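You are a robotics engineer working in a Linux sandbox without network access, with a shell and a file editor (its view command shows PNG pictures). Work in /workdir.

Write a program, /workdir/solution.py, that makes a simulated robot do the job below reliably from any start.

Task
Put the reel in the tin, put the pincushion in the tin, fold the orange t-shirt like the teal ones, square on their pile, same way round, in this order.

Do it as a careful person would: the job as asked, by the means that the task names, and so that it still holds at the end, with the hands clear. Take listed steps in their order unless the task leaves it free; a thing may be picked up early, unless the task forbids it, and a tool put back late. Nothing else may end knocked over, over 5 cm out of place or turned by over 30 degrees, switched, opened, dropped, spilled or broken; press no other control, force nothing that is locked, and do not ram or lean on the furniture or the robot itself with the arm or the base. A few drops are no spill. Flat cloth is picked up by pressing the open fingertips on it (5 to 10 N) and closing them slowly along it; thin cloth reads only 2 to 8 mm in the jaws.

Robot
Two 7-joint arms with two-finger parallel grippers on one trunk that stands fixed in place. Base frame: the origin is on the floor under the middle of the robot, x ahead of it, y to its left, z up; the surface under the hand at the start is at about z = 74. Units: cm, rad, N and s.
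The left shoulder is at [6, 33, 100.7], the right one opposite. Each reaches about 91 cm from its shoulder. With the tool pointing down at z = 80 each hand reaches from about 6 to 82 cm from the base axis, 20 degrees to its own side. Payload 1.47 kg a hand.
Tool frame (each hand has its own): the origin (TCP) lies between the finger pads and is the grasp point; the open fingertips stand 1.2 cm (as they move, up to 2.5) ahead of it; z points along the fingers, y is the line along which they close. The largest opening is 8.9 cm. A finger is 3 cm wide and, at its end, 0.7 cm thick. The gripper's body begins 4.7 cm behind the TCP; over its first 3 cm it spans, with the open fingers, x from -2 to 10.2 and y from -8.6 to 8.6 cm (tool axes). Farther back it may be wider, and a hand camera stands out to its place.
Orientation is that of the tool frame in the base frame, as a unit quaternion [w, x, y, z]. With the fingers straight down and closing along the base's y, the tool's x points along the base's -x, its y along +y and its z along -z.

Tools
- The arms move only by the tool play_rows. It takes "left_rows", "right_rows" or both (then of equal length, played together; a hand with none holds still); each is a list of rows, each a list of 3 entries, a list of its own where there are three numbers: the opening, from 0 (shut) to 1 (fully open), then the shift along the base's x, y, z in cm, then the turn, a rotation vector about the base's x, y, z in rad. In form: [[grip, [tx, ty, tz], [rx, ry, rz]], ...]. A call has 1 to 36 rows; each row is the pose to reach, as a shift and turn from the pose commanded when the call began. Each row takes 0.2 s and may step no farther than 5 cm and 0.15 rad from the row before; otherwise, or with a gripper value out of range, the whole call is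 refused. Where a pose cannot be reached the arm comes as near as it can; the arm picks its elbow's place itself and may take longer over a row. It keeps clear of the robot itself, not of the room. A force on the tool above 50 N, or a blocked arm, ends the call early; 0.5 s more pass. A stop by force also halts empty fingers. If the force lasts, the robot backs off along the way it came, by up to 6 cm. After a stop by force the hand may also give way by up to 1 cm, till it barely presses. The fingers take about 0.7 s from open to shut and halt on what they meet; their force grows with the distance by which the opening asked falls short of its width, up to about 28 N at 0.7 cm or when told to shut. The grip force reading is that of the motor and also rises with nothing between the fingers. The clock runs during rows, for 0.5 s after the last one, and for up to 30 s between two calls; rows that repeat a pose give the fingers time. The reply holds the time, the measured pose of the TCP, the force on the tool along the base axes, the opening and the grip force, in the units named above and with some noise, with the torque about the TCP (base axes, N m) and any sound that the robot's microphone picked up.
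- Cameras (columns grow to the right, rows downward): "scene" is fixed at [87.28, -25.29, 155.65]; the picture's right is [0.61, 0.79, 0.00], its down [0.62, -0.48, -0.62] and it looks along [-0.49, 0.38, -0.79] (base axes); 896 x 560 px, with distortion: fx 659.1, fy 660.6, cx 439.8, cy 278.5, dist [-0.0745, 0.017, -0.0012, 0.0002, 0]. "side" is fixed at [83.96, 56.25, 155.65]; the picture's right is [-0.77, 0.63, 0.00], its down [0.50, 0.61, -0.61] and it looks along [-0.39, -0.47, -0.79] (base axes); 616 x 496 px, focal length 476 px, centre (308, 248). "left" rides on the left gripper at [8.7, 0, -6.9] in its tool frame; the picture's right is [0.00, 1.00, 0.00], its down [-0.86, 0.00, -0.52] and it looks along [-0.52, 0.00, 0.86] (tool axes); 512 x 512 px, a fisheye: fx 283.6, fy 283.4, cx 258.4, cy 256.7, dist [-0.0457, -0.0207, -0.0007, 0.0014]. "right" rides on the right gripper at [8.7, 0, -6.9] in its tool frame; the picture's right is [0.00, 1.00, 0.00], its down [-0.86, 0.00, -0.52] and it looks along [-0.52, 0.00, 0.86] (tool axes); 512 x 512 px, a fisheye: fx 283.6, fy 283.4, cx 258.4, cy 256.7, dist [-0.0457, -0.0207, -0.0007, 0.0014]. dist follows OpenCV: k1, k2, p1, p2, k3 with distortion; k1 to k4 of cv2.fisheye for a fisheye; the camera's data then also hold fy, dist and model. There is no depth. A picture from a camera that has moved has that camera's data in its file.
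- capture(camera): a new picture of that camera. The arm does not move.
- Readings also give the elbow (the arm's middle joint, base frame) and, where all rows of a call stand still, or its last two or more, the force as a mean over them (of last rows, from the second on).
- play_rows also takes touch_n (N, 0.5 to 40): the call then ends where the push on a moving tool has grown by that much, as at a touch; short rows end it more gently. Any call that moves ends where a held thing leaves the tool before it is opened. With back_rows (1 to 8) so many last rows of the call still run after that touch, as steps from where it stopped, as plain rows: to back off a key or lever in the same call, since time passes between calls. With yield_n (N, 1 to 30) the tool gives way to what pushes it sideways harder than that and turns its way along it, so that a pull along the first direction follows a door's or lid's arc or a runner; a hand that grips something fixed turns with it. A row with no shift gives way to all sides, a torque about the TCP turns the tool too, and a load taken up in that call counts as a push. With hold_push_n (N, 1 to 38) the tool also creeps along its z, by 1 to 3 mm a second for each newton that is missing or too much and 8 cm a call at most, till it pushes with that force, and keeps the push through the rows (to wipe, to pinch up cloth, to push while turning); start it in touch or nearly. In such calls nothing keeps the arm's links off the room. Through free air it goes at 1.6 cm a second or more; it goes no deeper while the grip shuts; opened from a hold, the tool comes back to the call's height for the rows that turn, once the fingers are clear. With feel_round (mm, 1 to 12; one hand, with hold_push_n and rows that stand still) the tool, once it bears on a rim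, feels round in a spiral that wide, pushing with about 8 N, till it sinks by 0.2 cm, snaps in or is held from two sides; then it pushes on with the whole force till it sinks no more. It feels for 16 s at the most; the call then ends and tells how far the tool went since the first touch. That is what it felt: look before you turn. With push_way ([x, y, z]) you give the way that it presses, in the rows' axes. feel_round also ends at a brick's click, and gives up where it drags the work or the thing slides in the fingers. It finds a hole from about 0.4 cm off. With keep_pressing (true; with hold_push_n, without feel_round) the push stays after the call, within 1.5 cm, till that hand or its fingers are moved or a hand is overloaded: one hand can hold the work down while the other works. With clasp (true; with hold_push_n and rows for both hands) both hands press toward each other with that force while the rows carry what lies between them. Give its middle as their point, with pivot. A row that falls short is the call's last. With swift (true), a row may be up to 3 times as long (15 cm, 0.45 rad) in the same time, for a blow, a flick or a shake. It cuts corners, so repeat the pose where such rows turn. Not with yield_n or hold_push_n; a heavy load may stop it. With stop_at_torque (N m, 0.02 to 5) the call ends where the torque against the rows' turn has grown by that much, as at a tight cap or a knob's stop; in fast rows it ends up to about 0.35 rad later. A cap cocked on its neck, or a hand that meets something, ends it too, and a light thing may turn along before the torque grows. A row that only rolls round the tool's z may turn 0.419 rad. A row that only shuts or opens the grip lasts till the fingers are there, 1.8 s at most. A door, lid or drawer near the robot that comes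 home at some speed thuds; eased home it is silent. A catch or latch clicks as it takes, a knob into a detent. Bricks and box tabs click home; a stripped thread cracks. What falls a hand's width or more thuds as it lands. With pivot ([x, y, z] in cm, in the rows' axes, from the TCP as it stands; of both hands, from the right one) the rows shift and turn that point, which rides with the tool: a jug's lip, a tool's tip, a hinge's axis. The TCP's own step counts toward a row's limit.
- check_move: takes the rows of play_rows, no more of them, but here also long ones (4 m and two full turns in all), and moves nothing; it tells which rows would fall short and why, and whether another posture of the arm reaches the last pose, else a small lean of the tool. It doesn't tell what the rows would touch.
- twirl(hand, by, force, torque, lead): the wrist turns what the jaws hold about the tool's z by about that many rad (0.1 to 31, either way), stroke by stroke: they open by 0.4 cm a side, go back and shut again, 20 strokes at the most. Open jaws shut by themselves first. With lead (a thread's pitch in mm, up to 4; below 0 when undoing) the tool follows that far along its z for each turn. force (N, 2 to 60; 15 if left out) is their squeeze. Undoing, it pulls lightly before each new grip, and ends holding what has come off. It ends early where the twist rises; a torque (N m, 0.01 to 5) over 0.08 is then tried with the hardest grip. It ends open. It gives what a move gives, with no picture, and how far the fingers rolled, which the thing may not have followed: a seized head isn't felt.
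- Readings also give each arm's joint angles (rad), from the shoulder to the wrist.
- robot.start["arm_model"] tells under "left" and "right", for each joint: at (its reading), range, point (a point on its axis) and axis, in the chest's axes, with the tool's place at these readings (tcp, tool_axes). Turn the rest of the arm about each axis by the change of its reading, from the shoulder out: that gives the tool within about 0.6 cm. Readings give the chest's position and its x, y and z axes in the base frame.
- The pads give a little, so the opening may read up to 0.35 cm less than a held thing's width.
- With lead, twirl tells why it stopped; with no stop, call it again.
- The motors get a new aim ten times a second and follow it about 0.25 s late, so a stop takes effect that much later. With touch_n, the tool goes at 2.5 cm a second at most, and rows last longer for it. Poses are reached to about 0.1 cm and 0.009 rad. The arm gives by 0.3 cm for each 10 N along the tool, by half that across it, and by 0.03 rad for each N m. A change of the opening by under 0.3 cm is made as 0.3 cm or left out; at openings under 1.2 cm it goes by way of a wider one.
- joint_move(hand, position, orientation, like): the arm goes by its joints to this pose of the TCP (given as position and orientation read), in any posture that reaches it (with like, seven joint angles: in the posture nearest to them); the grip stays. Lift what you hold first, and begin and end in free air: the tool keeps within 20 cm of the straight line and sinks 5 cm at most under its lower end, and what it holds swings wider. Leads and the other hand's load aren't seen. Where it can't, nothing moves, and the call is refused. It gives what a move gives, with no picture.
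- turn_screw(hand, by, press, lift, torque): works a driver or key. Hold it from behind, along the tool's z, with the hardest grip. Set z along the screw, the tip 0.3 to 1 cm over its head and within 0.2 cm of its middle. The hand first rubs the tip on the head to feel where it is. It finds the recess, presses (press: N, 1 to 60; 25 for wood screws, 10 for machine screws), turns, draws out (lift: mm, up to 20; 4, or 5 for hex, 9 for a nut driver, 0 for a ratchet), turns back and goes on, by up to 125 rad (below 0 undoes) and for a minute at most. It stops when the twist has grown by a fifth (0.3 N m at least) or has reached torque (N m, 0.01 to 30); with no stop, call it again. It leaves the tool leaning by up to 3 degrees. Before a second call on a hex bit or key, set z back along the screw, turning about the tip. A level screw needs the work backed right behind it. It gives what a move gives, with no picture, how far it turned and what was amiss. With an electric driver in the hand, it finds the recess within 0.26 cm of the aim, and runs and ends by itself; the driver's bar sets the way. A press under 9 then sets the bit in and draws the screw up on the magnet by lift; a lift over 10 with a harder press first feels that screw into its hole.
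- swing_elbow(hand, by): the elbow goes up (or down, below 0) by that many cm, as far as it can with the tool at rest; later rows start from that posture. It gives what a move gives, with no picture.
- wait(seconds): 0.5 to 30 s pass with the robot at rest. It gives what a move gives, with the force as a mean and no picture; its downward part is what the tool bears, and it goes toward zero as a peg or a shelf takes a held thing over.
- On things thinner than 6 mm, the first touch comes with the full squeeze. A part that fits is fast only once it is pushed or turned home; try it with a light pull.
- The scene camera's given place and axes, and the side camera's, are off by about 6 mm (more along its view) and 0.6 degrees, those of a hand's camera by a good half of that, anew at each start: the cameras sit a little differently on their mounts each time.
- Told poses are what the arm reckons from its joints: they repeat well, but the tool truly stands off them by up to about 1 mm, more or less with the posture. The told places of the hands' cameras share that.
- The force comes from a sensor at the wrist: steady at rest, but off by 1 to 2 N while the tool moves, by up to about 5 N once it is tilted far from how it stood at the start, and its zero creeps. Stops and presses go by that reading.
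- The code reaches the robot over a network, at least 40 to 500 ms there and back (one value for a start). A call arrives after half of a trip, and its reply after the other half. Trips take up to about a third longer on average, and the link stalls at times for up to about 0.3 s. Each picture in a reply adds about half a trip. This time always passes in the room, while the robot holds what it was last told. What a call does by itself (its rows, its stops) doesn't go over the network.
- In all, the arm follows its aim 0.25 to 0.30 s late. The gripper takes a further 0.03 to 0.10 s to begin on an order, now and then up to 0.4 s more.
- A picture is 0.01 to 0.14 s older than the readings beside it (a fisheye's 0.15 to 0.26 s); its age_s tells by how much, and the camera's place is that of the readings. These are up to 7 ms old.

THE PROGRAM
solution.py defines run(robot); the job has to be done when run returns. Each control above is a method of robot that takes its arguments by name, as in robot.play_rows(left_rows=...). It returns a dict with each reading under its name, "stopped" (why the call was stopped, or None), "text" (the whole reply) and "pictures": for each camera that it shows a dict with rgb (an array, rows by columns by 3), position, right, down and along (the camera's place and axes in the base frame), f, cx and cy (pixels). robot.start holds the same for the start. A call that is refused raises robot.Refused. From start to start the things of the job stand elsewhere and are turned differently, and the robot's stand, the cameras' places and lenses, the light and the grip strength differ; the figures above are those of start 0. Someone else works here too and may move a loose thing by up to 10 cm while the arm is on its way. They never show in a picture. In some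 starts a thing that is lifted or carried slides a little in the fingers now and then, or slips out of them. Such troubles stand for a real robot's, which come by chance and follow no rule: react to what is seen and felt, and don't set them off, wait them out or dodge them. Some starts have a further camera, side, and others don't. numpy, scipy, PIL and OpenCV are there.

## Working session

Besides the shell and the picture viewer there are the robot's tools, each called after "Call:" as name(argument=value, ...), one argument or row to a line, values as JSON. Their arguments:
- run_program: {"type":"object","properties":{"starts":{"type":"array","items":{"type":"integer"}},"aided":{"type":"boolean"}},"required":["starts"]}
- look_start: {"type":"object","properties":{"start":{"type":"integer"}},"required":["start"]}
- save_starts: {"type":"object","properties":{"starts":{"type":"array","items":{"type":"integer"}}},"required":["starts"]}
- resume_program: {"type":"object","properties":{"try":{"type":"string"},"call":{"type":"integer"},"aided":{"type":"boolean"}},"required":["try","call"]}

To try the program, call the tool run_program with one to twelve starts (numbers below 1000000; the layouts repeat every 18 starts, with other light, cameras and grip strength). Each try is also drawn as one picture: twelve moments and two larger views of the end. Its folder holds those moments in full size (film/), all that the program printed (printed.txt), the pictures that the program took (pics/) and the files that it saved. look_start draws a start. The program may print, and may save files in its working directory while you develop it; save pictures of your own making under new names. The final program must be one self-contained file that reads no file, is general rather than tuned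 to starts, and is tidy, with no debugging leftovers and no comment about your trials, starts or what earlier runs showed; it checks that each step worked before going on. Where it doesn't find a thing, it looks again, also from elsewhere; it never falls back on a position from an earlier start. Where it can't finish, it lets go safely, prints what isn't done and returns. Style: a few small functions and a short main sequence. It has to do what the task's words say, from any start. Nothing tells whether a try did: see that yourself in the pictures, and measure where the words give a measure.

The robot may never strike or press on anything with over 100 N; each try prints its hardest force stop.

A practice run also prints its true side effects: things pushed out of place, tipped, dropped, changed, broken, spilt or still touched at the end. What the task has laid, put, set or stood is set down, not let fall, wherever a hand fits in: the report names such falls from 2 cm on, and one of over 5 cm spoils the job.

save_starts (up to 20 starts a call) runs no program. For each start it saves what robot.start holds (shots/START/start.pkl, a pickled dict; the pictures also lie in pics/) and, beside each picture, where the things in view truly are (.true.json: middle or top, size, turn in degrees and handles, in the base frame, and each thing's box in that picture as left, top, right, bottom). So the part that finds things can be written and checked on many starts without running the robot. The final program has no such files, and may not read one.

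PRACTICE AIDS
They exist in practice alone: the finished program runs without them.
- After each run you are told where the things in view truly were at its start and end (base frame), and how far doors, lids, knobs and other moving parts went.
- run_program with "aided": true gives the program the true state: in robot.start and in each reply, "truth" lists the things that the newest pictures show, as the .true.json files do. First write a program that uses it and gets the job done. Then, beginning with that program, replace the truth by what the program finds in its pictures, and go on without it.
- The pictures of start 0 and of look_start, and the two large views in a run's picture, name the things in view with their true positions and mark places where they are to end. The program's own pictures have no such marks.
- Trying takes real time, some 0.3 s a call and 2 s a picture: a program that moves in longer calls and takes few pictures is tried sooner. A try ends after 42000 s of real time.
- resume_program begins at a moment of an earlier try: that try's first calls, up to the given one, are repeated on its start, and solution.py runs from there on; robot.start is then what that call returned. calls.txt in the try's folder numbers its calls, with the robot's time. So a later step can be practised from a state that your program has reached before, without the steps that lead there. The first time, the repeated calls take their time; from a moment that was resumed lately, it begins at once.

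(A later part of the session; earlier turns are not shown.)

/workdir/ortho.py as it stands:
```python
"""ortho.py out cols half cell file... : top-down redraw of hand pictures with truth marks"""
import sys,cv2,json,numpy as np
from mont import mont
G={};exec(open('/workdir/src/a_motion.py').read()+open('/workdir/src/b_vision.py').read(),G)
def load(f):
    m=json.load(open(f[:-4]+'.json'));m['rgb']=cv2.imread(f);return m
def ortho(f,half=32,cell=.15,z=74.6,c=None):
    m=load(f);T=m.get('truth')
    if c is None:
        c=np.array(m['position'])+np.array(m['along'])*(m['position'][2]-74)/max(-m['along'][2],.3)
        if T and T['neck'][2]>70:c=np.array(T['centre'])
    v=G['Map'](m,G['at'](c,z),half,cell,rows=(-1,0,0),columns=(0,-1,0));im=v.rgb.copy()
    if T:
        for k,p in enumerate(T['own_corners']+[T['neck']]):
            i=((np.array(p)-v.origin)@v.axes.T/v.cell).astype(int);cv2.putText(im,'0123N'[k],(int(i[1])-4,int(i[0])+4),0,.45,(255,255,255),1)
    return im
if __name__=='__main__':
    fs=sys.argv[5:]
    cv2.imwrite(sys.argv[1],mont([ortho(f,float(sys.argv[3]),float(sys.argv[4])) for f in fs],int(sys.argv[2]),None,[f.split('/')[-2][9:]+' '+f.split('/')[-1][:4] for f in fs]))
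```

View /workdir/view/a.png

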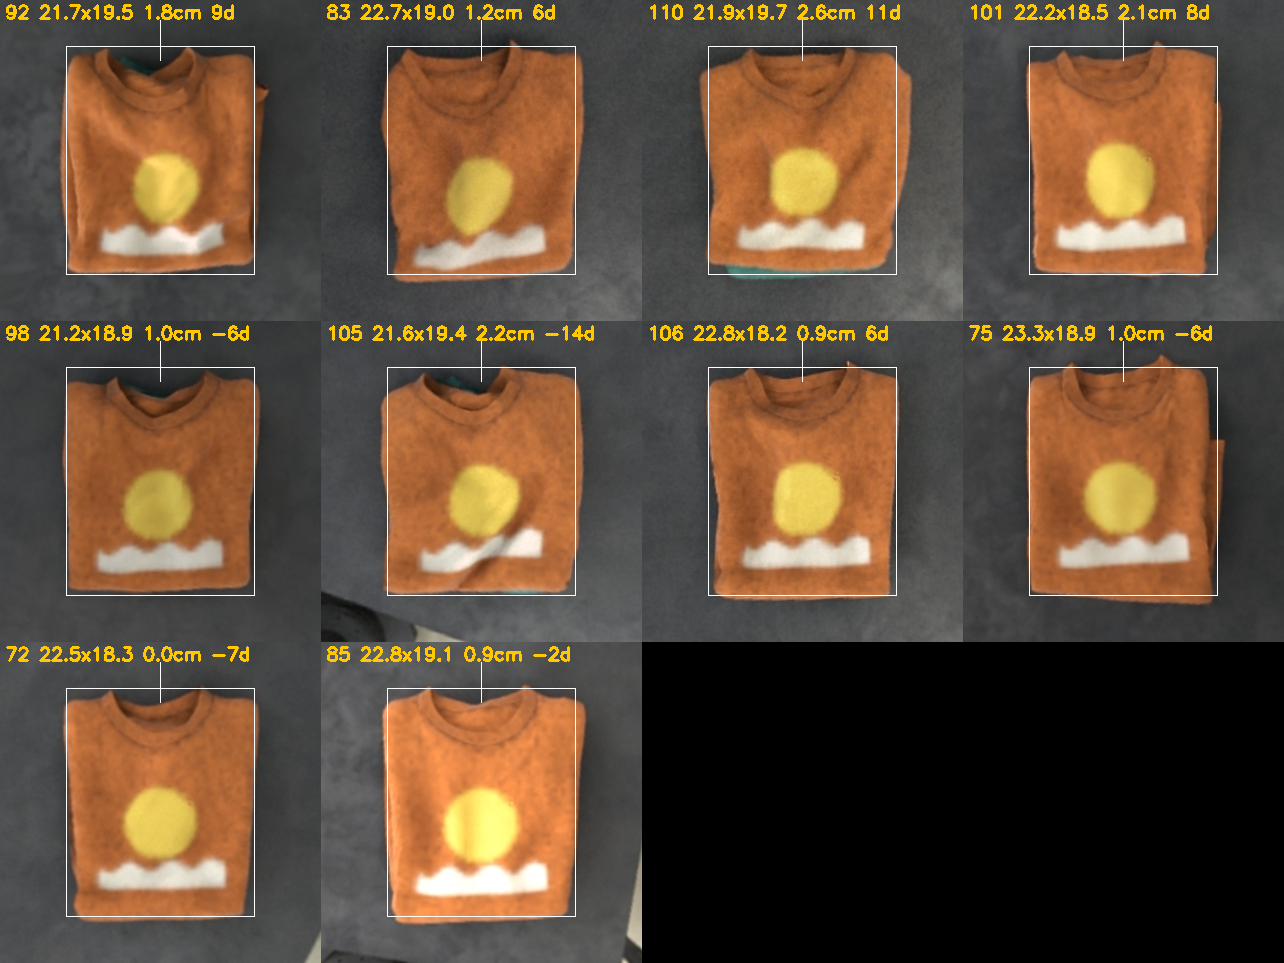

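```bash
cd /workdir && cat src/e_air.py; ls runs/024_start76 runs/024_start76/pics | head -80
```

```text
# ---------------------------------------------------------------- holding cloth

def has_cloth(rig, *hands):
    return all(.06 < rig.opening(hand) < 1.8 for hand in hands)


def pinch(rig, grips, depth, scoop=0):
    """Gather an edge of the cloth with one or both hands; grips gives each (edge point, inward way, camera's side).

    The inner finger pins the cloth so far from its edge while the outer one, lower by the scoop, sweeps up to it.
    """
    width, starts, ends = depth + 1.9, {}, {}
    for hand, (edge, inward, camera) in grips.items():
        p, turn, _ = touching(hand, edge + depth * inward, -.05, camera, scoop * np.sign(across(camera) @ inward), scoop > 0)
        ends[hand] = p + UP * width / 2 * abs(turn.apply([0, 1, 0])[2])
        starts[hand] = ends[hand] - inward * width / 2, turn
    rig.reach({hand: (p + 5 * UP, turn, width) for hand, (p, turn) in starts.items()})
    free = {hand: rig.force(hand)[2] for hand in grips}
    rig.move({hand: [(p + UP, None, None, 2), (p, None, None, 2)] for hand, (p, _) in starts.items()})
    closing = {}
    for hand, (p, _) in starts.items():
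        z = rig.place(hand)[2] - np.clip((7 - rig.force(hand)[2] + free[hand]) / 22, -.6, .4)
        closing[hand] = [(at(p, z), None, None), (at(ends[hand], z), None, 0, 3)]
    rig.move(closing)
    if not has_cloth(rig, *grips):
        let_go(rig, {hand: -inward * 2 for hand, (_, inward, _) in grips.items()})
        return False
    return True


def let_go(rig, sweeps, width=3.2):
    """Open the hands, sweep each along its vector so that the gathered edge lies down, and rise."""
    ways = {}
    for hand, sweep in sweeps.items():
        p = rig.place(hand) + UP * width / 2 * abs(rig.turn(hand).apply([0, 1, 0])[2])
        rows = 1 + int(np.linalg.norm(sweep) / 2)
        ways[hand] = [(p, None, width), (p + sweep, None, None, rows), (p + sweep + 9 * UP, None, None)]
    rig.move(ways, step=3.6)


def spread(frame, span, cameras, path):
    """Waypoints for both hands, span apart across the frame, from (along, clearance) pairs."""
    return {hand: [carrying(hand, frame.spot(along, SIDE[hand] * span / 2), clearance, cameras[hand])
                   for along, clearance in path] for hand in HANDS}


# ---------------------------------------------------------------- opening the shirt by its sleeves

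HANG = np.array([59., 17., 131.])     # where the left hand holds the shirt up
HANG_WAY = np.array([-.47, .88, 0.])  # where the held tip points then, so that the other sleeve hangs toward the right hand


def find_flap(scene, toward=None):
    """The flap that sticks out farthest from the heap, or toward a given side: its middle and the way it points."""
    heap = scene.find('shirt')
    view = Map(scene.picture, at(heap.middle, TABLE + 1), 36, .2)
    mask = see_shirt(view, scene.table.covers(view.points))
    cloth, blunt = view.points[mask], view.points[view.morph(mask, cv2.MORPH_OPEN, 5 if toward is None else 2.5)]
    tip = blunt[(np.linalg.norm(blunt - cloth.mean(0), axis=1) if toward is None else blunt @ toward).argmax()]
    flap = cloth[np.linalg.norm(cloth - tip, axis=1) < (6 if toward is None else 4.2)].mean(0)
    return flap, level(unit(tip - flap) + unit(tip - cloth.mean(0)))


def take_flap(rig, p, way):
    """Grip a flap across, with the left hand if it can; returns the hand and whether the tip is on the camera's side."""
    rated = []
    for hand, side, twist in product(HANDS, (1, -1), (0, 15, -15, 30, -30)):
        camera = side * turned(way, twist)
        turn = squared(hand, at(p, TABLE + 6), camera, beside(hand, p, across(camera)))
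        if turn is not None:
            strain = tilt_of(turn) + max(abs(roll_of(hand, p, turn)) - 125, 0) + 20 * (side != SIDE[hand])
            rated.append((strain + .8 * abs(twist) + 55 * (hand == 'right'), hand, side, turn))
    if not rated:
        raise Failed('the shirt is out of reach')
    _, hand, side, turn = min(rated, key=lambda r: r[0])
    slant = turn.apply(UP) @ way
    low = tips_at(p + way * (.7 + 2 * max(slant, 0)), turn, .3 - .3 * abs(slant))
    rig.reach({hand: (low + 6 * UP, turn, 5.6)})
    rig.move({hand: [(low + 1.5 * UP, None, None, 2), (low, None, None, 3), (None, None, 0)]})
    return hand, side


def rise(rig, hand):
    """A waypoint that lifts the shirt off the table."""
    here = rig.place(hand)
    return carrying(hand, here - 6 * outward(hand, here), 38, rig.turn(hand).apply([1, 0, 0]) + 1e-3 * outward(hand, here))


def pass_flap(rig, scene, lane, side):
    """Lay the flap that the right hand holds within the left hand's reach, pointing to the table's edge."""
    inward, spot = scene.table.inward, lane.spot(HEM_DEPTH - 8)
    camera = -side * inward
    rig.move({'right': [rise(rig, 'right'), carrying('right', spot + 30 * inward, 42, camera),
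                        carrying('right', spot + 5 * inward, 8, camera), carrying('right', spot, .5, camera),
                        (None, None, 5.), carrying('right', spot, 9, camera)]})
    scene.last['shirt'] = Thing(spot + 14 * inward, inward, 36, 18)


def take_sleeve(rig, scene, lane, toward):
    """Get the heap's outermost flap into the left hand; returns whether its tip is on the camera's side."""
    for _ in range(5):
        hand, side = take_flap(rig, *find_flap(scene, toward))
        if not has_cloth(rig, hand):
            let_go(rig, {hand: 0 * UP}, 5.6)
        elif hand == 'left':
            return side
        else:
            pass_flap(rig, scene, lane, side)
            toward = -scene.table.inward
    raise Failed('the shirt could not be picked up')


def side_look(target, z, back, tilt=58, jaws=OPEN):
    """The right hand's pose at height z that points at the target from so far away."""
    p = at(target - back * outward('right', target), z)
    return p, rolled('right', p, lean(outward('right', p), tilt), 0), jaws


def lowest_ray(picture, top, ahead):
    """The line of sight to the hanging shirt that dips most steeply in the direction ahead, or None."""
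    view = Map(picture, top - 42 * UP, 28, .15, rows=-UP, columns=across(ahead))
    found = view.blobs(view.morph(view.colour('orange'), cv2.MORPH_OPEN, .6), 8)
    if not found:
        return None
    cloth = view.points[found[0]]
    low = cloth[cloth[:, 2] < cloth[:, 2].min() + .4]
    return unit(low[np.linalg.norm(low - low[low[:, 2].argmin()], axis=1) < 4].mean(0) - picture['position'])


def lowest_tip(rig, top):
    """The lowest tip of the shirt that hangs from top, from two looks of the right hand side by side; or None."""
    ahead, eyes, rays = turned(outward('right', top), -15), [], []
    p, turn, _ = side_look(top, 92, 14, 63)
    for shift in (-7, 7):
        rig.move({'right': [(p + shift * across(ahead), turn, OPEN), (None, None, None)]})
        picture = rig.picture('right')
        eyes.append(np.array(picture['position']))
        rays.append(lowest_ray(picture, top, ahead))
        if rays[-1] is None:
            return None
    far = np.linalg.lstsq(np.stack([rays[0], -rays[1]], 1), eyes[1] - eyes[0], rcond=None)[0]
    a, b = (eye + f * ray for eye, f, ray in zip(eyes, far, rays))
    return (a + b) / 2 if np.linalg.norm(a - b) < 2.5 and gap(a, top) < 15 and a[2] > TABLE + 6 else None


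def take_other_sleeve(rig, side):
    """Hold the shirt up with the left hand and grip its lowest tip with the right one."""
    top = HANG - 8 * HANG_WAY - 4 * outward('left', HANG)
    turn = squared('left', HANG, side * HANG_WAY, outward('left', HANG))
    rig.move({'left': [rise(rig, 'left'), (HANG, turn, None), (None, None, None, 2)],
              'right': [(None, None, OPEN), side_look(top - 7 * across(outward('right', top)), 92, 17)]})
    for attempt in range(4):
        if not has_cloth(rig, 'left'):
            break
        tip = lowest_tip(rig, top)
        if tip is None:
            rig.move({'left': (HANG - 5 * UP, None, None)})
        else:
            z = tip[2] + 2 + .6 * attempt
            rig.move({'right': [side_look(tip, z + 1.5, 8, 70, 5.), side_look(tip, z, -.3, 71, 5.), (None, None, 0)]}, step=4)
            if has_cloth(rig, *HANDS):
                return True
            rig.move({'right': [(None, None, 5.), side_look(tip, z, 9, 68)]})
    return False


def open_by_sleeves(rig, scene, lane, toward):
    """Take the shirt by both sleeves and lay it down with its hem flat and away from the robot."""
    table, side = scene.table, take_sleeve(rig, scene, lane, toward)
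    if not take_other_sleeve(rig, side):
        rig.move({'right': rig.rest('right')})
        put_down(rig, scene)
        return False
    span = np.linalg.norm(np.subtract(*[rig.place(h) + 1.5 * rig.turn(h).apply(UP) for h in HANDS])) + 3
    frame = Frame(lane.spot(HEM_DEPTH, 2.5), table.inward)
    far = next((d for d in range(31, 0, -1) if stretch(frame.moved(d).reversed(), 0, span) < 88), 0)
    near = np.clip(far - 26, -3, 4)
    rig.move(spread(frame, span, {'left': side * table.left, 'right': table.left},
                    [(far, 37), (far, 28), (near, 14), (near / 2 + 4, 10), (9, 1.5)]), step=4.2)
    let_go(rig, {hand: table.left * SIDE[hand] for hand in HANDS}, 3.5)
    return True


# ---------------------------------------------------------------- laying it flat by its hem

def hem_corners(cloth, rim, ahead):
    """The ends of the cloth's straight far edge, for the left and the right hand; None if it is no hem."""
    def on_edge(way):
        return np.sum(rim @ way > (cloth @ way).max() - 1.2)

    frame = Frame(cloth.mean(0), max((turned(ahead, a) for a in range(-36, 37, 2)), key=on_edge))
    q = frame.local(cloth)
    far = q[q[:, 0] > q[:, 0].max() - 3.]
    sides = np.sort(far[:, 1])
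    run = max(np.split(sides, np.flatnonzero(np.diff(sides) > 1) + 1), key=np.ptp)
    if not 27 < np.ptp(run) < 35:
        return None
    return {hand: frame.spot(extent(frame, cloth, frame.way, end - 2.5 * SIDE[hand]), end)
            for hand, end in (('left', run[-1]), ('right', run[0]))}


def lay_by_hem(rig, table, corners, now, lane):
    """Lift the shirt by the corners of its hem, so that it hangs open, and lay it collar first in the lane.

    A collar that comes down on the table, not at its edge, needs a longer pull to draw the shirt smooth.
    """
    hem = Frame((corners['left'] + corners['right']) / 2, -across(corners['left'] - corners['right']))
    if not pinch(rig, {h: (corners[h] - 2 * hem.way, -SIDE[h] * hem.left, hem.way) for h in HANDS}, 2.8):
        return False
    span = min(gap(*corners.values()) - 3.6, 26.4)
    pull = 45.5 if table.depth(lane.spot(45)) > 6 else 43
    lifted, start = now.moved(43).reversed(), lane.moved(2 + pull + shortfall(lane)).reversed()
    ways = spread(hem, span, dict.fromkeys(HANDS, hem.way), [(-4, 10)])
    for frame in (lifted.toward(start, share) for share in np.linspace(0, 1, 4)):
        for hand, way in spread(frame, span, dict.fromkeys(HANDS, frame.way), [(0, 46)]).items():
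            ways[hand] += way
    rig.move(ways, step=4.6)
    rig.move(spread(start, span, dict.fromkeys(HANDS, start.way), [(0, 39), (pull - 13, 4), (pull, .8)]), step=4)
    let_go(rig, dict.fromkeys(HANDS, 0 * UP), 4.4)
    return True


def lies_flat(scene, frame, cloth, rim):
    """Whether the shirt lies face down with its body smooth and its shoulders out."""
    q = frame.local(rim)
    body = np.abs(outside(FLAT, q[q[:, 0] < 22]))
    view = Map(scene.picture, frame.spot(24), 14, .3)
    shoulders = [extent(frame, cloth, frame.way, side, 2) for side in (-6, 6)]
    out = all(along > 39 or scene.table.depth(frame.spot(along, side)) < 1 for along, side in zip(shoulders, (-6, 6)))
    return len(body) > 60 and np.percentile(body, 85) < 2 and out and view.area(view.colour('yellow')) < 10


def aim_at_collar(table, frame, cloth):
    """The frame turned about the hem's middle to run through the collar, if that lies smooth on the table."""
    def unlike(middle):
        rest = ends - np.interp(np.abs(sides - middle), FLAT[:4:-1, 1], FLAT[:4:-1, 0])
        return np.std(rest - np.polyval(np.polyfit(sides, rest, 1), sides))

    sides = np.arange(-11, 11.1, .4)
    ends = np.array([extent(frame, cloth, frame.way, side, .25) for side in sides]).clip(0)
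    middle = min(np.arange(-3.5, 3.6, .1), key=unlike)
    clear = unlike(middle) < .35 and table.depth(frame.spot(44)) > 3
    return Frame(frame.origin, frame.spot(44, middle) - frame.origin) if clear else frame


def lay_out(rig, scene, first, lane):
    """Bring the shirt from its heap to lie flat and face down in the lane; returns its frame and its points."""
    now, toward, laid = None, None, False
    for _ in range(8):
        if now is None:
            now = first if open_by_sleeves(rig, scene, first, toward) else None
            toward, laid = scene.table.left, False
            continue
        cloth, rim = look_at_cloth(scene, now.spot(24 if laid else 29), 48 if laid else 40)
        if laid:
            frame = fit(FLAT, rim, lane.moved(shortfall(lane)))
            if lies_flat(scene, frame, cloth, rim):
                return aim_at_collar(scene.table, frame, cloth), cloth
        corners = hem_corners(cloth, rim, -now.way)
        if corners is None:
            now = None
        elif lay_by_hem(rig, scene.table, corners, now, lane):
            now, laid = lane, True
    raise Failed('the shirt could not be laid out flat')
runs/024_start76:
c003_left.json
c003_left.png
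c004_right.json
c004_right.png
c006_right.json
c006_right.png
c008_right.json
c008_right.png
c010_right.json
c010_right.png
c011_right.json
c011_right.png
c013_right.json
c013_right.png
c018_right.json
c018_right.png
c025_right.json
c025_right.png
c027_right.json
c027_right.png
c029_right.json
c029_right.png
c031_right.json
c031_right.png
c033_right.json
c033_right.png
c034_right.json
c034_right.png
c036_right.json
c036_right.png
c041_right.json
c041_right.png
c048_right.json
c048_right.png
c050_right.json
c050_right.png
c052_right.json
c052_right.png
c054_right.json
c054_right.png
c056_right.json
c056_right.png
c058_right.json
c058_right.png
c065_right.json
c065_right.png
c067_left.json
c067_left.png
c069_right.json
c069_right.png
c071_right.json
c071_right.png
c077_right.json
c077_right.png
c082_right.json
c082_right.png
c084_right.json
c084_right.png
c086_scene.json
c086_scene.png
c091_right.json
c091_right.png
c099_right.json
c099_right.png
c107_right.json
c107_right.png
c109_right.json
c109_right.png
c114_right.json
c114_right.png
c121_right.json
c121_right.png
c123_right.json
c123_right.png
c125_scene.json
c125_scene.png
c130_right.json
c130_right.png
c132_right.json
```

View /workdir/runs/024_start76/film.png

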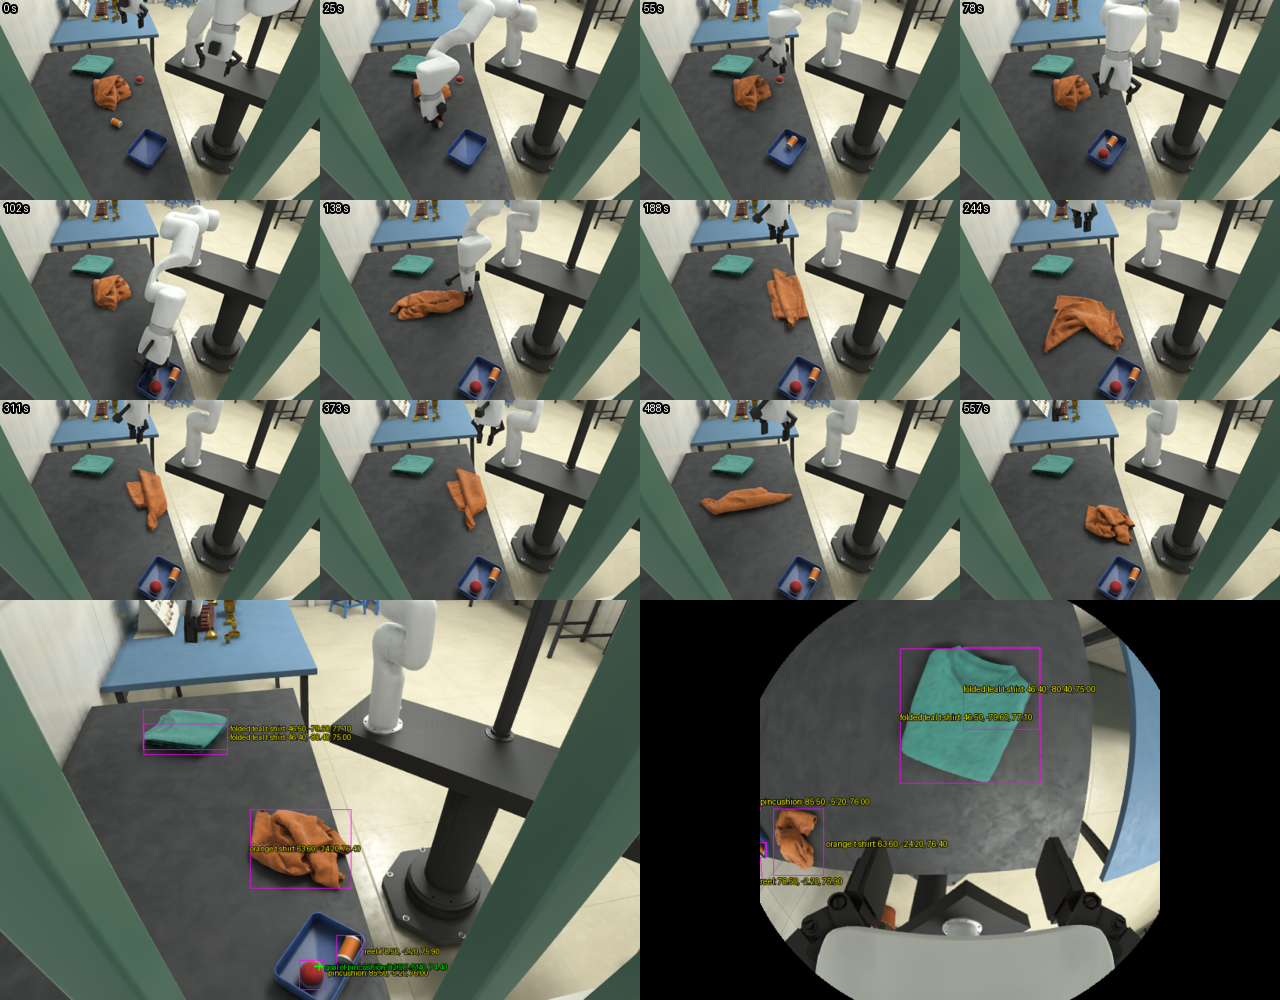

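```bash
cd /workdir && cat src/dbg.py | head -150; cat src/d_shape.py; grep -n "" runs/024_start76/calls.txt | sed -n 105,140p | cut -c1-160
```

```text
import json, time, pickle
LOG = open('log.txt', 'w'); T0 = time.time()
def log(*a): print(*a, file=LOG, flush=True)
_call = Rig.call
def _logged(self, tool, **a):
    import sys
    r = _call(self, tool, **a); self.n = getattr(self, 'n', 0) + 1; L = self.state
    f = sys._getframe(1); who = []
    while f and len(who) < 3 and f.f_code.co_name != '<module>':
        if f.f_code.co_name not in ('move', 'picture', 'reach', 'view', 'g', '<lambda>'): who.append(f'{f.f_code.co_name}:{f.f_lineno}')
        f = f.f_back
    if tool == 'capture':
        p = r['pictures'][a['camera']]
        meta = {k: (v.tolist() if hasattr(v, 'tolist') else v) for k, v in p.items() if k != 'rgb'}
        meta['jaws'] = L.get(a['camera'] + '_opening'); meta['who'] = who; meta['truth'] = shirt_truth(self)
        name = f"c{self.n:03d}_{a['camera']}"
        json.dump(meta, open(name + '.json', 'w')); cv2.imwrite(name + '.png', p['rgb'][..., ::-1])
        T = meta['truth']
        log(f'#{self.n} pic', name, who[:2], json.dumps([T['own_corners'], T['neck'], T['lies_open'], T['top_z']]) if T and who[-1][:3] not in ('put', 'fin', '__i', 'pic') else '')
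    else:
        hs = [h for h in HANDS if h + '_rows' in a or a.get('hand') == h]
        log(f'#{self.n}', tool[:5], len(a.get('left_rows') or a.get('right_rows') or []), who[:2], 't=%.1f r=%d' % (L['clock'], time.time() - T0),
            *[f"{h[0].upper()}{np.round(self.place(h),1).tolist()} F{np.round(self.force(h),1).tolist()} o={self.opening(h)} e={L[h+'_elbow'][1]:.0f} q={np.round(L[h+'_joint angles'],1).tolist()}".replace(', ', ',') for h in hs])
        extra = [l for l in r['text'].split('\n') if not l.startswith(('left_', 'right_', 'clock', 'chest', 'left joints', 'right joints'))]
        if extra: log('   TEXT', extra)
    if L['clock'] > LIMIT and tool == 'capture': log('M time'); raise SystemExit
    return r
Rig.call = _logged
def shirt_truth(rig):
    for t in rig.state.get('truth') or []:
        if t['name'] == 'orange t-shirt': return t
S = {}
def r1(x): return str(np.round(x, 1).tolist()).replace(', ', ',')
def hook(name, after=None, before=None):
    f = globals()[name]
    def g(*a, **k):
        if before: before(*a, **k)
        r = f(*a, **k)
        if after:
            try: after(r, *a, **k)
            except Exception as e: log('M hook', name, repr(e))
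        return r
    globals()[name] = g
_init = Scene.__init__
def _scene(self, rig): S['rig'] = rig; S['scene'] = self; _init(self, rig)
Scene.__init__ = _scene
def snap(*a, **k): S['rig'].call('capture', camera='scene')
def rel(f): tb = S['scene'].table; return f'(s{f.origin @ tb.left:.1f} d{tb.depth(f.origin):.1f} a{angle(tb.inward, f.way):.0f})'
def tr(frame=None):
    T = shirt_truth(S['rig'])
    if T: P = np.array(T['own_corners'] + [T['neck']]); return r1(P if frame is None else frame.local(P)) + f" z{T['top_z']}"
def teal(frame):
    return [(r1(frame.local(np.array(t['centre']))), round((t['yaw'] + 90 - angle(UP[::-1], frame.way) + 90) % 180 - 90)) for t in S['rig'].state.get('truth') or [] if 'teal' in t['name']]
def profile(frame, cloth, stations): return ' '.join(r1(half_widths(frame, cloth, s, stations)) for s in (1, -1))
def clock(): return 't%.0f' % S['rig'].state['clock']
_carry = Pair.carry
def _split(self, path, step=3.2):
    r = _carry(self, path, step)
    if len(path) < 3: log('M  leg', r, [S['rig'].opening(h) for h in HANDS])
    return r
Pair.carry = _split
_unwind = Rig.unwind
def _unw(self): log('M unwind', clock()); _unwind(self); log('M unwound', clock(), [r1(self.state[h + '_joint angles']) for h in HANDS])
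Rig.unwind = _unw
hook('choose_lanes', lambda r, *a: log('M lanes', clock(), rel(r[0]), rel(r[1]), shortfall(r[1])))
hook('slide_tin', lambda r, *a: log('M tin slid'))
hook('take_flap', lambda r, rig, p, w: log('M flap', r, r1(p), 'o', rig.opening(r[0]), 'S3', r1(shirt_truth(rig)['own_corners'][3]) if shirt_truth(rig) else ''))
hook('lowest_tip', lambda r, rig, top: log('M tip', None if r is None else r1(r), 'S2,h1', r1(shirt_truth(rig)['own_corners'][2:0:-1]) if shirt_truth(rig) else ''))
hook('take_other_sleeve', lambda r, rig, *a: (log('M other', r, rig.opening('left'), rig.opening('right')), snap()))
hook('hem_corners', lambda r, *a: log('M hem', clock(), r and r1(gap(*r.values()))))
hook('pinch', lambda r, rig, grips, *a: log('M grip', r, [rig.opening(h) for h in grips]))
hook('lies_flat', lambda r, scene, frame, *a: log('M flat', clock(), r, rel(frame), tr(frame)))
hook('aim_at_collar', lambda r, tb, frame, c: log('M aim', r1(angle(frame.way, r.way))))
hook('slide', lambda r, rig, a, b, *c: log('M slide', rel(a), rel(b), c))
hook('press', lambda r, rig, hand, p, f: log('M press', r1(rig.place(hand)[2] - p[2]), r1(rig.force(hand))))
hook('turn_in', lambda r, rig, frame, edge, end, lift: log('M side', r1(frame.local(edge)), r1(frame.local(end))))
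hook('see_strip', lambda r, *a: log('M strip', clock(), rel(r[0]), profile(*r, (2, 10, 20, 30, 37)), 'L', r1([extent(*r, r[0].way, s) for s in (6.8, 0, -6.8)]), tr(r[0]) or ''))
hook('fold_across', lambda r, rig, frame, cloth: log('M across', r1(pull_in(frame)), r and rel(r)))
def _folded(r, scene, frame, lift, colours):
    b = rectangle(r[1], r[0].way)
    log('M see', clock(), '+'.join(colours), lift, rel(r[0]), r1([b.length, b.width]), 'ends', r1([extent(*r, s * r[0].way, 0, 9) for s in (-1, 1)]), profile(*r, (-8, 0, 7)),
        teal(r[0]) if lift > 3 else '', tr(r[0]) if 'orange' in colours else '')
hook('see_folded', _folded)
hook('misfit', lambda r, f, c, u: log('M misfit', r1(r), r1(f.local(c).min(0) - f.local(u).min(0)), r1(f.local(c).max(0) - f.local(u).max(0))))
hook('pick', lambda r, rig, sc, name, hand: log('M pick', name, hand, r))
LIMIT = 540
_run = run
def run(robot):
    try: _run(robot)
    except SystemExit: print('time')


# ---------------------------------------------------------------- the shirt's shape

# halves of outlines, as (how far from the hem, how far from the middle line)
FLAT = np.array([(0, 15.2), (10, 15.8), (25.5, 16.2), (25, 20), (32.5, 24.5), (39, 16), (43, 8), (44.2, 5), (43, 2.5)])
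LANE = np.array([(-4, 12), (-1, 18), (21, 18), (23, 19.5), (30, 25.5), (42, 25.5), (49, 12)])    # room for folding
WIDE_LANE = np.array([(-1, 18), (13, 18), (15, 23.5), (35, 25.5), (50, 25.5)])    # room for the first lay
HEM_DEPTH = 46.     # how far from the table's edge the hem lies for folding
PILE_HEIGHT = 4.2


class Frame:
    """A place on the table with a direction; for the flat shirt, the middle of its hem and the way to its collar."""

    def __init__(self, origin, way):
        self.origin, self.way, self.left = at(origin, TABLE), level(way), across(way)

    def spot(self, along, side=0):
        return self.origin + along * self.way + side * self.left

    def local(self, points):
        return (points - self.origin) @ np.array([self.way, self.left]).T

    def moved(self, along):
        return Frame(self.spot(along), self.way)

    def reversed(self):
        return Frame(self.origin, -self.way)

    def toward(self, other, share):
        return Frame(self.origin + (other.origin - self.origin) * share, turned(self.way, angle(self.way, other.way) * share))

    def near(self, other, distance, degrees):
        return gap(self.origin, other.origin) < distance and abs(angle(self.way, other.way)) < degrees

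    def box(self, length=23., width=19.):
        return Thing(self.origin, self.way, length, width)


def outside(half, points):
    """How far points (along, side) lie outside the outline that has the given half."""
    outline = np.concatenate([half, half[::-1] * (1, -1)]).astype('f4')
    return -np.array([cv2.pointPolygonTest(outline, (float(a), float(b)), True) for a, b in points])


def fit(half, rim, frame):
    """The frame near the given one in which the outline fits the rim's points best."""
    def moved(x):
        way = turned(frame.way, 3 * x[2])
        return Frame(frame.spot(20) + at(x, 0) - 20 * way, way)

    x = np.ones(3) * .1
    for scale in (2., .5):
        x = least_squares(lambda x: outside(half, moved(x - 10).local(rim)), x + 10, loss='cauchy', f_scale=scale,
                          diff_step=.01, max_nfev=15).x - 10
    return moved(x)


def settle(frame, lacks):
    """The frame near the given one that leaves little of the lacks, which are lengths that count above 0."""
    def moved(x):
        return Frame(frame.origin + at(x, 0), turned(frame.way, 5 * x[2]))

    return moved(least_squares(lambda x: np.r_[.08 * (x - 20), np.maximum(lacks(moved(x - 20)), 0)], np.full(3, 20.),
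                               diff_step=.01, max_nfev=25).x - 20)


def rectangle(cloth, way):
    """The rectangle that fits the cloth's hull, with its direction near the given one."""
    frame = Frame(cloth.mean(0), way)
    hull = cv2.convexHull(frame.local(cloth).astype('f4'))[:, 0]
    edges = (np.roll(hull, -1, 0) - hull) @ [1, 1j]
    frame = Frame(frame.origin, turned(way, np.angle(np.abs(edges) @ np.exp(4j * np.angle(edges)), deg=True) / 4))
    m = cv2.moments(cv2.convexHull(frame.local(cloth).astype('f4')))
    return Thing(frame.spot(m['m10'] / m['m00'], m['m01'] / m['m00']), frame.way,
                 np.sqrt(12 * m['mu20'] / m['m00']), np.sqrt(12 * m['mu02'] / m['m00']))


def extent(frame, cloth, direction, offset, band=.8):
    """How far the cloth reaches along a direction from the frame's origin, on the line at offset to its left."""
    q = Frame(frame.origin, direction).local(cloth)
    return q[np.abs(q[:, 1] - offset) < band, 0].max(initial=-np.inf)


def look_at_cloth(scene, target, height=48, lift=.4, colours=('orange',)):
    """Points of the cloth that lies so far above the table, and of its free rim."""
    view = Map(scene.view(target, height), at(target, TABLE + lift), 44, .2)
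    depth = scene.table.depth(view.points)
    mask = see_shirt(view, (depth > -3) & (depth < 66) & (scene.last['tin'].distance(view.points) > 0), colours)
    if mask is None:
        raise Failed('the cloth is not where it was left')
    scene.last['pile' if 'teal' in colours else 'shirt'] = view.box(mask)
    rim = mask & ~ndimage.binary_erosion(mask) & ndimage.binary_erosion(view.seen, iterations=3) & (depth > 1)
    return view.points[mask], view.points[rim][::3]


def see_folded(scene, frame, lift, colours):
    """The frame at the middle of folded cloth that lies about at the given frame, and the cloth's points."""
    for _ in range(3):
        cloth, _ = look_at_cloth(scene, frame.origin, 40, lift, colours)
        box, guess = rectangle(cloth, frame.way), frame
        frame = Frame(box.middle, box.way)
        if gap(frame.origin, guess.origin) < 7:
            break
    return frame, cloth


# ---------------------------------------------------------------- making room

def radius(p):
    return min(gap(p, SHOULDER[hand]) for hand in HANDS)


def stretch(frame, along, apart):
    """How far the farther hand is from its shoulder when both hold the shirt so far from its hem and so far apart."""
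    return max(gap(frame.spot(along, -SIDE[hand] * apart / 2), SHOULDER[hand]) for hand in HANDS)


def room(frame, half, thing):
    return outside(half, frame.local(thing.outline())).min()


def space(a, b):
    """The gap between two rectangles (below 0: they overlap)."""
    ways = np.array([a.way, across(a.way), b.way, across(b.way)]).T
    a, b = a.outline() @ ways, b.outline() @ ways
    return max((a.min(0) - b.max(0)).max(), (b.min(0) - a.max(0)).max())


def press(rig, hand, p, force):
    """Lower a hand onto what lies at p or a little below, until it presses with about that force."""
    free = rig.force(hand)[2]
    rig.move({hand: (p + 2 * UP, None, None)})
    rig.move({hand: (p - .6 * UP, None, None)}, step=.5, touch_n=3)
    for _ in range(6):
        missing = force - rig.force(hand)[2] + free
        if abs(missing) < 1.5:
            break
        rig.move({hand: (rig.place(hand) - np.clip(missing / 15, -.3, .4) * UP, None, None)})


def slide(rig, here, there, top=0., force=5.):
    """Press the open fingertips on cloth at one frame's origin and slide it along to the other frame."""
    hand = nearest_hand(here.origin, there.origin)
    far = max(here, there, key=lambda frame: gap(frame.origin, SHOULDER[hand]))
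    camera = angle(far.way, outward(hand, far.origin))

    def pose(frame, clearance):
        p, turn, _ = touching(hand, frame.origin, clearance, turned(frame.way, camera))
        return p + 1.2 * turn.apply(UP), turn, OPEN

    rig.reach({hand: pose(here, top + 7)})
    low = pose(here, top)[0]
    press(rig, hand, low, force)
    top += rig.place(hand)[2] - low[2]
    count = 2 + int(gap(here.origin, there.origin) / 6 + abs(angle(here.way, there.way)) / 25)
    rig.move({hand: [pose(here.toward(there, share), top) for share in np.linspace(0, 1, count)]}, step=2)
    rig.move({hand: (rig.place(hand) + 6 * UP, None, None)})


class Pile:
    """The teal pile, which is slid about as a whole, also with the shirt on it."""

    def __init__(self, rig, scene):
        self.rig, self.scene, self.loaded = rig, scene, False
        found = scene.find('pile')
        self.frame, self.cloth = Frame(found.middle, found.way), None
        self.home = self.look()

    def look(self):
        colours = ('teal', 'orange') if self.loaded else ('teal',)
        self.frame, self.cloth = see_folded(self.scene, self.frame, PILE_HEIGHT + self.loaded, colours)
        return self.frame

    def slide_to(self, goal, distance, degrees):
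        """Returns whether the pile got so near the goal; a firm press keeps its layers from slipping on each other."""
        for _ in range(3):
            if self.look().near(goal, distance, degrees):
                return True
            slide(self.rig, self.frame, goal, PILE_HEIGHT + .7 * self.loaded, 12 if self.loaded else 7)
            self.frame = goal
        return self.look().near(goal, distance, degrees)

    def go_home(self):
        """Slide the pile back, sparing it the last few degrees of the turn; returns whether it got there."""
        spared = np.clip(angle(self.home.way, self.frame.way), -6, 6)
        return self.slide_to(Frame(self.home.origin, turned(self.home.way, spared)), 2.8, 14)


def shortfall(lane):
    """By how much the hands fall short of laying the hem at the lane's end and folding it there."""
    return next((short for short in np.arange(0, 35, .5)
                 if stretch(lane, 2 + short, 26) < 85.5 and radius(lane.spot(2 + short)) < 87), 35)


def choose_lanes(scene):
    """Where the shirt is first laid, hem away from the robot, and where it is then laid flat for folding.

    Both are the same unless one hand hardly reaches onto the table; then the second runs along the table's edge.
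    """
    table, tin, pile = scene.table, scene.last['tin'], scene.last['pile']

    def cost(frame, effort):
        return 9 * max(2 - room(frame, LANE, pile), 0) + .25 * max(1 - room(frame, WIDE_LANE, tin), 0) + effort

    start = pile.middle @ table.left
    first = min((Frame(table.spot(start + s, HEM_DEPTH), -table.inward) for s in range(15, 60)),
                key=lambda f: cost(f, .3 * stretch(f, 7, 26) + 3 * max(stretch(f, 25, 44) - 86, 0)))
    if min(shortfall(first), shortfall(Frame(table.spot(0, HEM_DEPTH), first.way))) < 14:
        return first, first
    way = -table.left * SIDE[OTHER[nearest_hand(first.origin)]]
    return first, min((Frame(table.spot(start + s, d), way) for s in range(45, 75) for d in range(20, 27)),
                      key=lambda f: cost(f, 3 * max(stretch(f, 2, 26) - 83, stretch(f, 43, 26) - 88, 0)
                                         - table.depth(f.origin) + .6 * f.origin @ way))


def slide_tin(rig, scene, goal):
    """Take the tin by its rim and slide it to the goal."""
    tin = scene.last['tin']
    hand, shift = nearest_hand(tin.middle, goal), at(goal - tin.middle, 0)
    walls = [(tin.middle + sign * (size / 2 - .4) * normal, normal, dislike) for sign in (1, -1)
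             for normal, size, dislike in ((across(tin.way), tin.width, 0), (tin.way, tin.length, 25))]
    rated = []
    for p, normal, dislike in walls:
        turn = upright(hand, at(max(p, p + shift, key=lambda p: gap(p, SHOULDER[hand])), TABLE + 8), normal)
        if turn is not None:
            rated.append((dislike + tilt_of(turn), tips_at(p, turn, 1.5), turn))
    if not rated:
        return
    _, p, turn = min(rated, key=lambda r: r[0])
    rig.reach({hand: (p + 7 * UP, turn, 2.6)})
    rig.move({hand: (p + 3 * UP, None, None)})
    rig.move({hand: (p, None, None)}, step=1.5, touch_n=6)
    if rig.place(hand)[2] < p[2] + .8:
        rig.move({hand: [(None, None, 0), (p + shift, None, None), (None, None, 2.6)]}, step=1.5)
    rig.move({hand: (rig.place(hand) + 8 * UP, None, None)}, step=2.5)
    tin.middle = tin.middle + shift


def make_room(rig, scene, pile):
    """Slide the pile and the tin aside where they keep the hands from the shirt; returns the lanes."""
    def clearance(shift):
        moved = Thing(tin.middle + shift, tin.way, tin.length, tin.width)
        return min(room(first, WIDE_LANE, moved), room(lane, LANE, moved))

    table, (first, lane) = scene.table, choose_lanes(scene)
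    aside = first.origin @ table.left
    if first is lane and aside > 12:
        aside = min(aside, table.free_to_right(scene.view(pile.frame.origin, 40), pile.frame.origin) - 11.5)
        if aside > 3:
            pile.slide_to(Frame(pile.frame.origin - aside * table.left, table.inward), 3, 12)
            first, lane = choose_lanes(scene)
    for _ in range(3):
        tin = scene.find('tin')
        if clearance(0) > 0:
            break
        shifts = [table.left * s + table.inward * d for s in range(22) for d in range(-14, 17, 2)
                  if d >= min(0, 11 - table.depth(tin.middle))]
        slide_tin(rig, scene, tin.middle + min(shifts, key=lambda s: np.linalg.norm(s) + 9 * max(1.2 - clearance(s), 0)
                                               + max(radius(tin.middle + s) - 74, 0)))
    return first, lane


def return_tin(rig, scene, home):
    """Returns whether the tin is back in its place."""
    for _ in range(4):
        if gap(scene.find('tin').middle, home) < 1.5:
            return True
        slide_tin(rig, scene, home)
    return False
105:105 238.4 s play_rows
106:106 244.1 s play_rows
107:107 244.4 s capture
108:108 246.0 s play_rows
109:109 246.3 s capture
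110:110 250.7 s play_rows
111:111 254.3 s play_rows
112:112 262.7 s play_rows
113:113 264.9 s play_rows
114:114 265.2 s capture
115:115 267.5 s joint_move
116:116 269.5 s joint_move
117:117 275.4 s play_rows
118:118 278.2 s play_rows
119:119 283.4 s play_rows
120:120 284.7 s play_rows
121:121 285.0 s capture
122:122 286.9 s play_rows
123:123 287.3 s capture
124:124 290.3 s play_rows
125:125 290.6 s capture
126:126 298.9 s play_rows
127:127 300.2 s play_rows
128:128 302.9 s play_rows
129:129 311.2 s play_rows
130:130 311.6 s capture
131:131 313.1 s play_rows
132:132 313.4 s capture
133:133 318.1 s play_rows
134:134 322.0 s play_rows
135:135 330.7 s play_rows
136:136 332.7 s play_rows
137:137 333.0 s capture
138:138 339.0 s play_rows
139:139 341.8 s play_rows
140:140 347.3 s play_rows
```

```bash
cd /workdir && ls runs/024_start76 | grep -v json | tr '\n' ' '; echo; ls runs/024_start94 | grep -v json | tr '\n' ' '; echo; cat seq3.py; for r in 017_start22 018_start40 019_start58 016_start4; do echo == $r; grep '^M' runs/$r/log.txt | grep -E 'lanes|hem|flat|grip|tin' | cut -c1-150; done; for s in 92 110 83 101; do echo == $s;  grep '^M' runs/024_start$s/log.txt | grep -E 'lanes|hem|flat|grip|tin' | cut -c1-150; done
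```

```text
c003_left.png c004_right.png c006_right.png c008_right.png c010_right.png c011_right.png c013_right.png c018_right.png c025_right.png c027_right.png c029_right.png c031_right.png c033_right.png c034_right.png c036_right.png c041_right.png c048_right.png c050_right.png c052_right.png c054_right.png c056_right.png c058_right.png c065_right.png c067_left.png c069_right.png c071_right.png c077_right.png c082_right.png c084_right.png c086_scene.png c091_right.png c099_right.png c107_right.png c109_right.png c114_right.png c121_right.png c123_right.png c125_scene.png c130_right.png c132_right.png c137_right.png c142_right.png c144_right.png c146_scene.png c154_right.png c156_right.png c158_right.png c160_right.png c165_right.png c167_left.png c169_right.png c171_right.png c176_right.png c178_right.png c180_scene.png c184_right.png c186_right.png c191_right.png c193_right.png c195_left.png c197_right.png c199_right.png c204_right.png c206_right.png c209_right.png c211_right.png c214_right.png c216_right.png c219_right.png c221_right.png c223_scene.png c232_right.png c234_right.png calls.txt film film.png log.txt pics printed.txt solution.py 
c003_left.png c004_right.png c006_right.png c008_right.png c010_right.png c011_right.png c013_right.png c018_right.png c025_right.png c027_right.png c029_right.png c031_right.png c033_right.png c034_right.png c036_right.png c041_right.png c048_right.png c050_right.png c052_right.png c054_right.png c056_right.png c058_right.png c065_right.png c067_left.png c069_right.png c071_right.png c077_right.png c082_right.png c084_right.png c086_scene.png c090_right.png c098_right.png c106_right.png c108_right.png c114_right.png c116_right.png c121_right.png c128_right.png c130_right.png c132_scene.png c136_right.png c138_right.png c143_right.png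 c145_right.png c150_right.png c152_right.png c154_left.png c156_right.png c158_right.png c163_right.png c165_right.png c170_right.png c172_right.png c174_scene.png c181_right.png c183_right.png c185_right.png c187_right.png c193_right.png c198_right.png c200_right.png c202_scene.png c207_right.png c209_right.png c214_right.png c216_right.png c218_left.png c220_right.png c222_right.png c224_right.png c226_right.png c228_left.png c232_right.png c234_right.png c236_right.png c241_right.png c243_right.png c245_scene.png c249_right.png c251_right.png calls.txt film film.png log.txt pics printed.txt solution.py 
"""seq3.py out run starts... : unaided stages: flat, first strip, last strip, bundle, on pile, home"""
import sys,glob,json,cv2,re
from ortho import *
out,run=sys.argv[1:3];ims=[];labs=[]
for s in sys.argv[3:]:
    fs=sorted(glob.glob(f'runs/{run}_start{s}/c*_*t.png'));M={f:json.load(open(f[:-4]+'.json')) for f in fs}
    w=lambda p:[f for f in fs if re.search(p,' '.join(M[f]['who']))]
    flat=w('lay_out')[-1:];strip=w('see_strip');b=w('see_bundle');e=w('see_folded.*look')
    for f,half,z in [(x,27,74.6) for x in flat+strip[:1]+strip[-1:]]+[(x,17,75.3) for x in b[:1]]+[(x,17,79.3) for x in b[-1:]+e[-1:]]:
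        m=load(f);m['rgb']=m['rgb'][...,::-1].copy();v=G['Map'](m,G['at'](m['position'],z),55,.4);k=G['see_shirt'](v,v.seen)
        ims.append(ortho(f,half,half/110,z,v.box(k).middle));labs.append(s+' '+f.split('/')[-1][:4])
cv2.imwrite(out,mont(ims,6,None,labs))
== 017_start22
M lanes t100 (s10.1 d46.0 a-180) (s41.1 d23.0 a-90) 0.0
M tin slid
M hem t192 31.8
M grip True [0.25, 0.31]
M flat t221 True (s41.6 d23.3 a-91) [[1.3,-11.8],[0.3,14.3],[33.2,16.7],[30.8,-17.3],[41.7,-2.1]] z77.3
M grip True [0.43]
M grip True [0.37]
M grip True [0.47]
M grip True [0.25]
M grip True [0.19, 0.37]
M grip True [1.05, 0.65]
M tin slid
== 018_start40
M lanes t94 (s7.9 d46.0 a-180) (s38.9 d23.0 a-90) 0.0
M tin slid
M hem t172 29.9
M grip True [0.39, 0.37]
M flat t200 True (s38.9 d22.5 a-90) [[1.2,-13.8],[0.9,14.6],[30.6,16.9],[30.6,-16.8],[41.9,-1.5]] z77.3
M grip True [0.44]
M grip True [0.28]
M grip True [0.39]
M grip True [0.53]
M grip True [0.32, 0.48]
M grip True [0.81, 0.69]
M tin slid
== 019_start58
M lanes t98 (s7.7 d46.0 a-180) (s38.7 d24.0 a-90) 0.0
M tin slid
M hem t185 31.3
M grip True [0.2, 0.4]
M flat t212 True (s39.6 d25.3 a-93) [[2.6,-12.9],[1.2,13.2],[31.8,17.9],[32.3,-16.0],[43.7,-0.1]] z77.9
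M grip True [0.48]
M grip True [0.36]
M grip True [0.32]
M grip True [0.4]
M grip True [0.4, 0.52]
M grip True [0.76, 0.8]
M tin slid
== 016_start4
M lanes t86 (s7.7 d46.0 a-180) (s38.7 d23.0 a-90) 0.0
M tin slid
M hem t161 29.9
M grip True [0.27, 0.27]
M flat t190 True (s39.2 d22.3 a-90) [[2.0,-11.6],[1.0,15.2],[30.4,17.7],[30.6,-14.9],[41.9,-1.5]] z77.7
M grip True [0.44]
M grip True [0.65]
M grip True [0.44]
M grip True [0.61]
M grip False [3.2, 3.16]
M grip False [3.2, 3.2]
M grip False [3.2, 3.23]
M tin slid
== 92
M lanes t82 (s9.1 d46.0 a-180) (s41.1 d26.0 a-90) 0.0
M tin slid
M hem t169 31.5
M grip True [0.32, 0.32]
M flat t196 True (s40.7 d27.2 a-89) None
M grip True [0.43]
M grip True [0.24]
M grip True [0.43]
M grip True [0.32, 0.43]
M grip True [0.81, 0.76]
M tin slid
== 110
M lanes t93 (s10.6 d46.0 a-180) (s41.6 d26.0 a-90) 0.0
M tin slid
M hem t174 29.1
M grip True [0.48, 0.23]
M flat t202 True (s43.2 d26.2 a-94) None
M grip True [0.4]
M grip True [0.44]
M grip True [0.44]
M grip True [0.48]
M grip True [0.2]
M grip True [0.4, 0.48]
M grip True [0.75, 0.72]
M tin slid
== 83
M lanes t84 (s8.2 d46.0 a-180) (s42.2 d26.0 a-90) 0.0
M tin slid
M hem t173 31.8
M grip True [0.21, 0.32]
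M flat t199 True (s41.7 d26.8 a-88) None
M grip True [0.37]
M grip True [0.28]
M grip True [0.32]
M grip True [0.28]
M grip True [0.48, 0.6]
M grip True [0.85, 0.69]
M tin slid
== 101
M lanes t75 (s7.7 d46.0 a-180) (s40.7 d26.0 a-90) 0.0
M tin slid
M hem t165 31.1
M grip True [0.2, 0.36]
M flat t192 True (s41.5 d26.1 a-89) None
M grip True [0.4]
M grip True [0.48]
M grip True [0.32]
M grip True [0.32]
M grip True [0.55, 0.55]
M grip True [0.72, 0.72]
M tin slid
```

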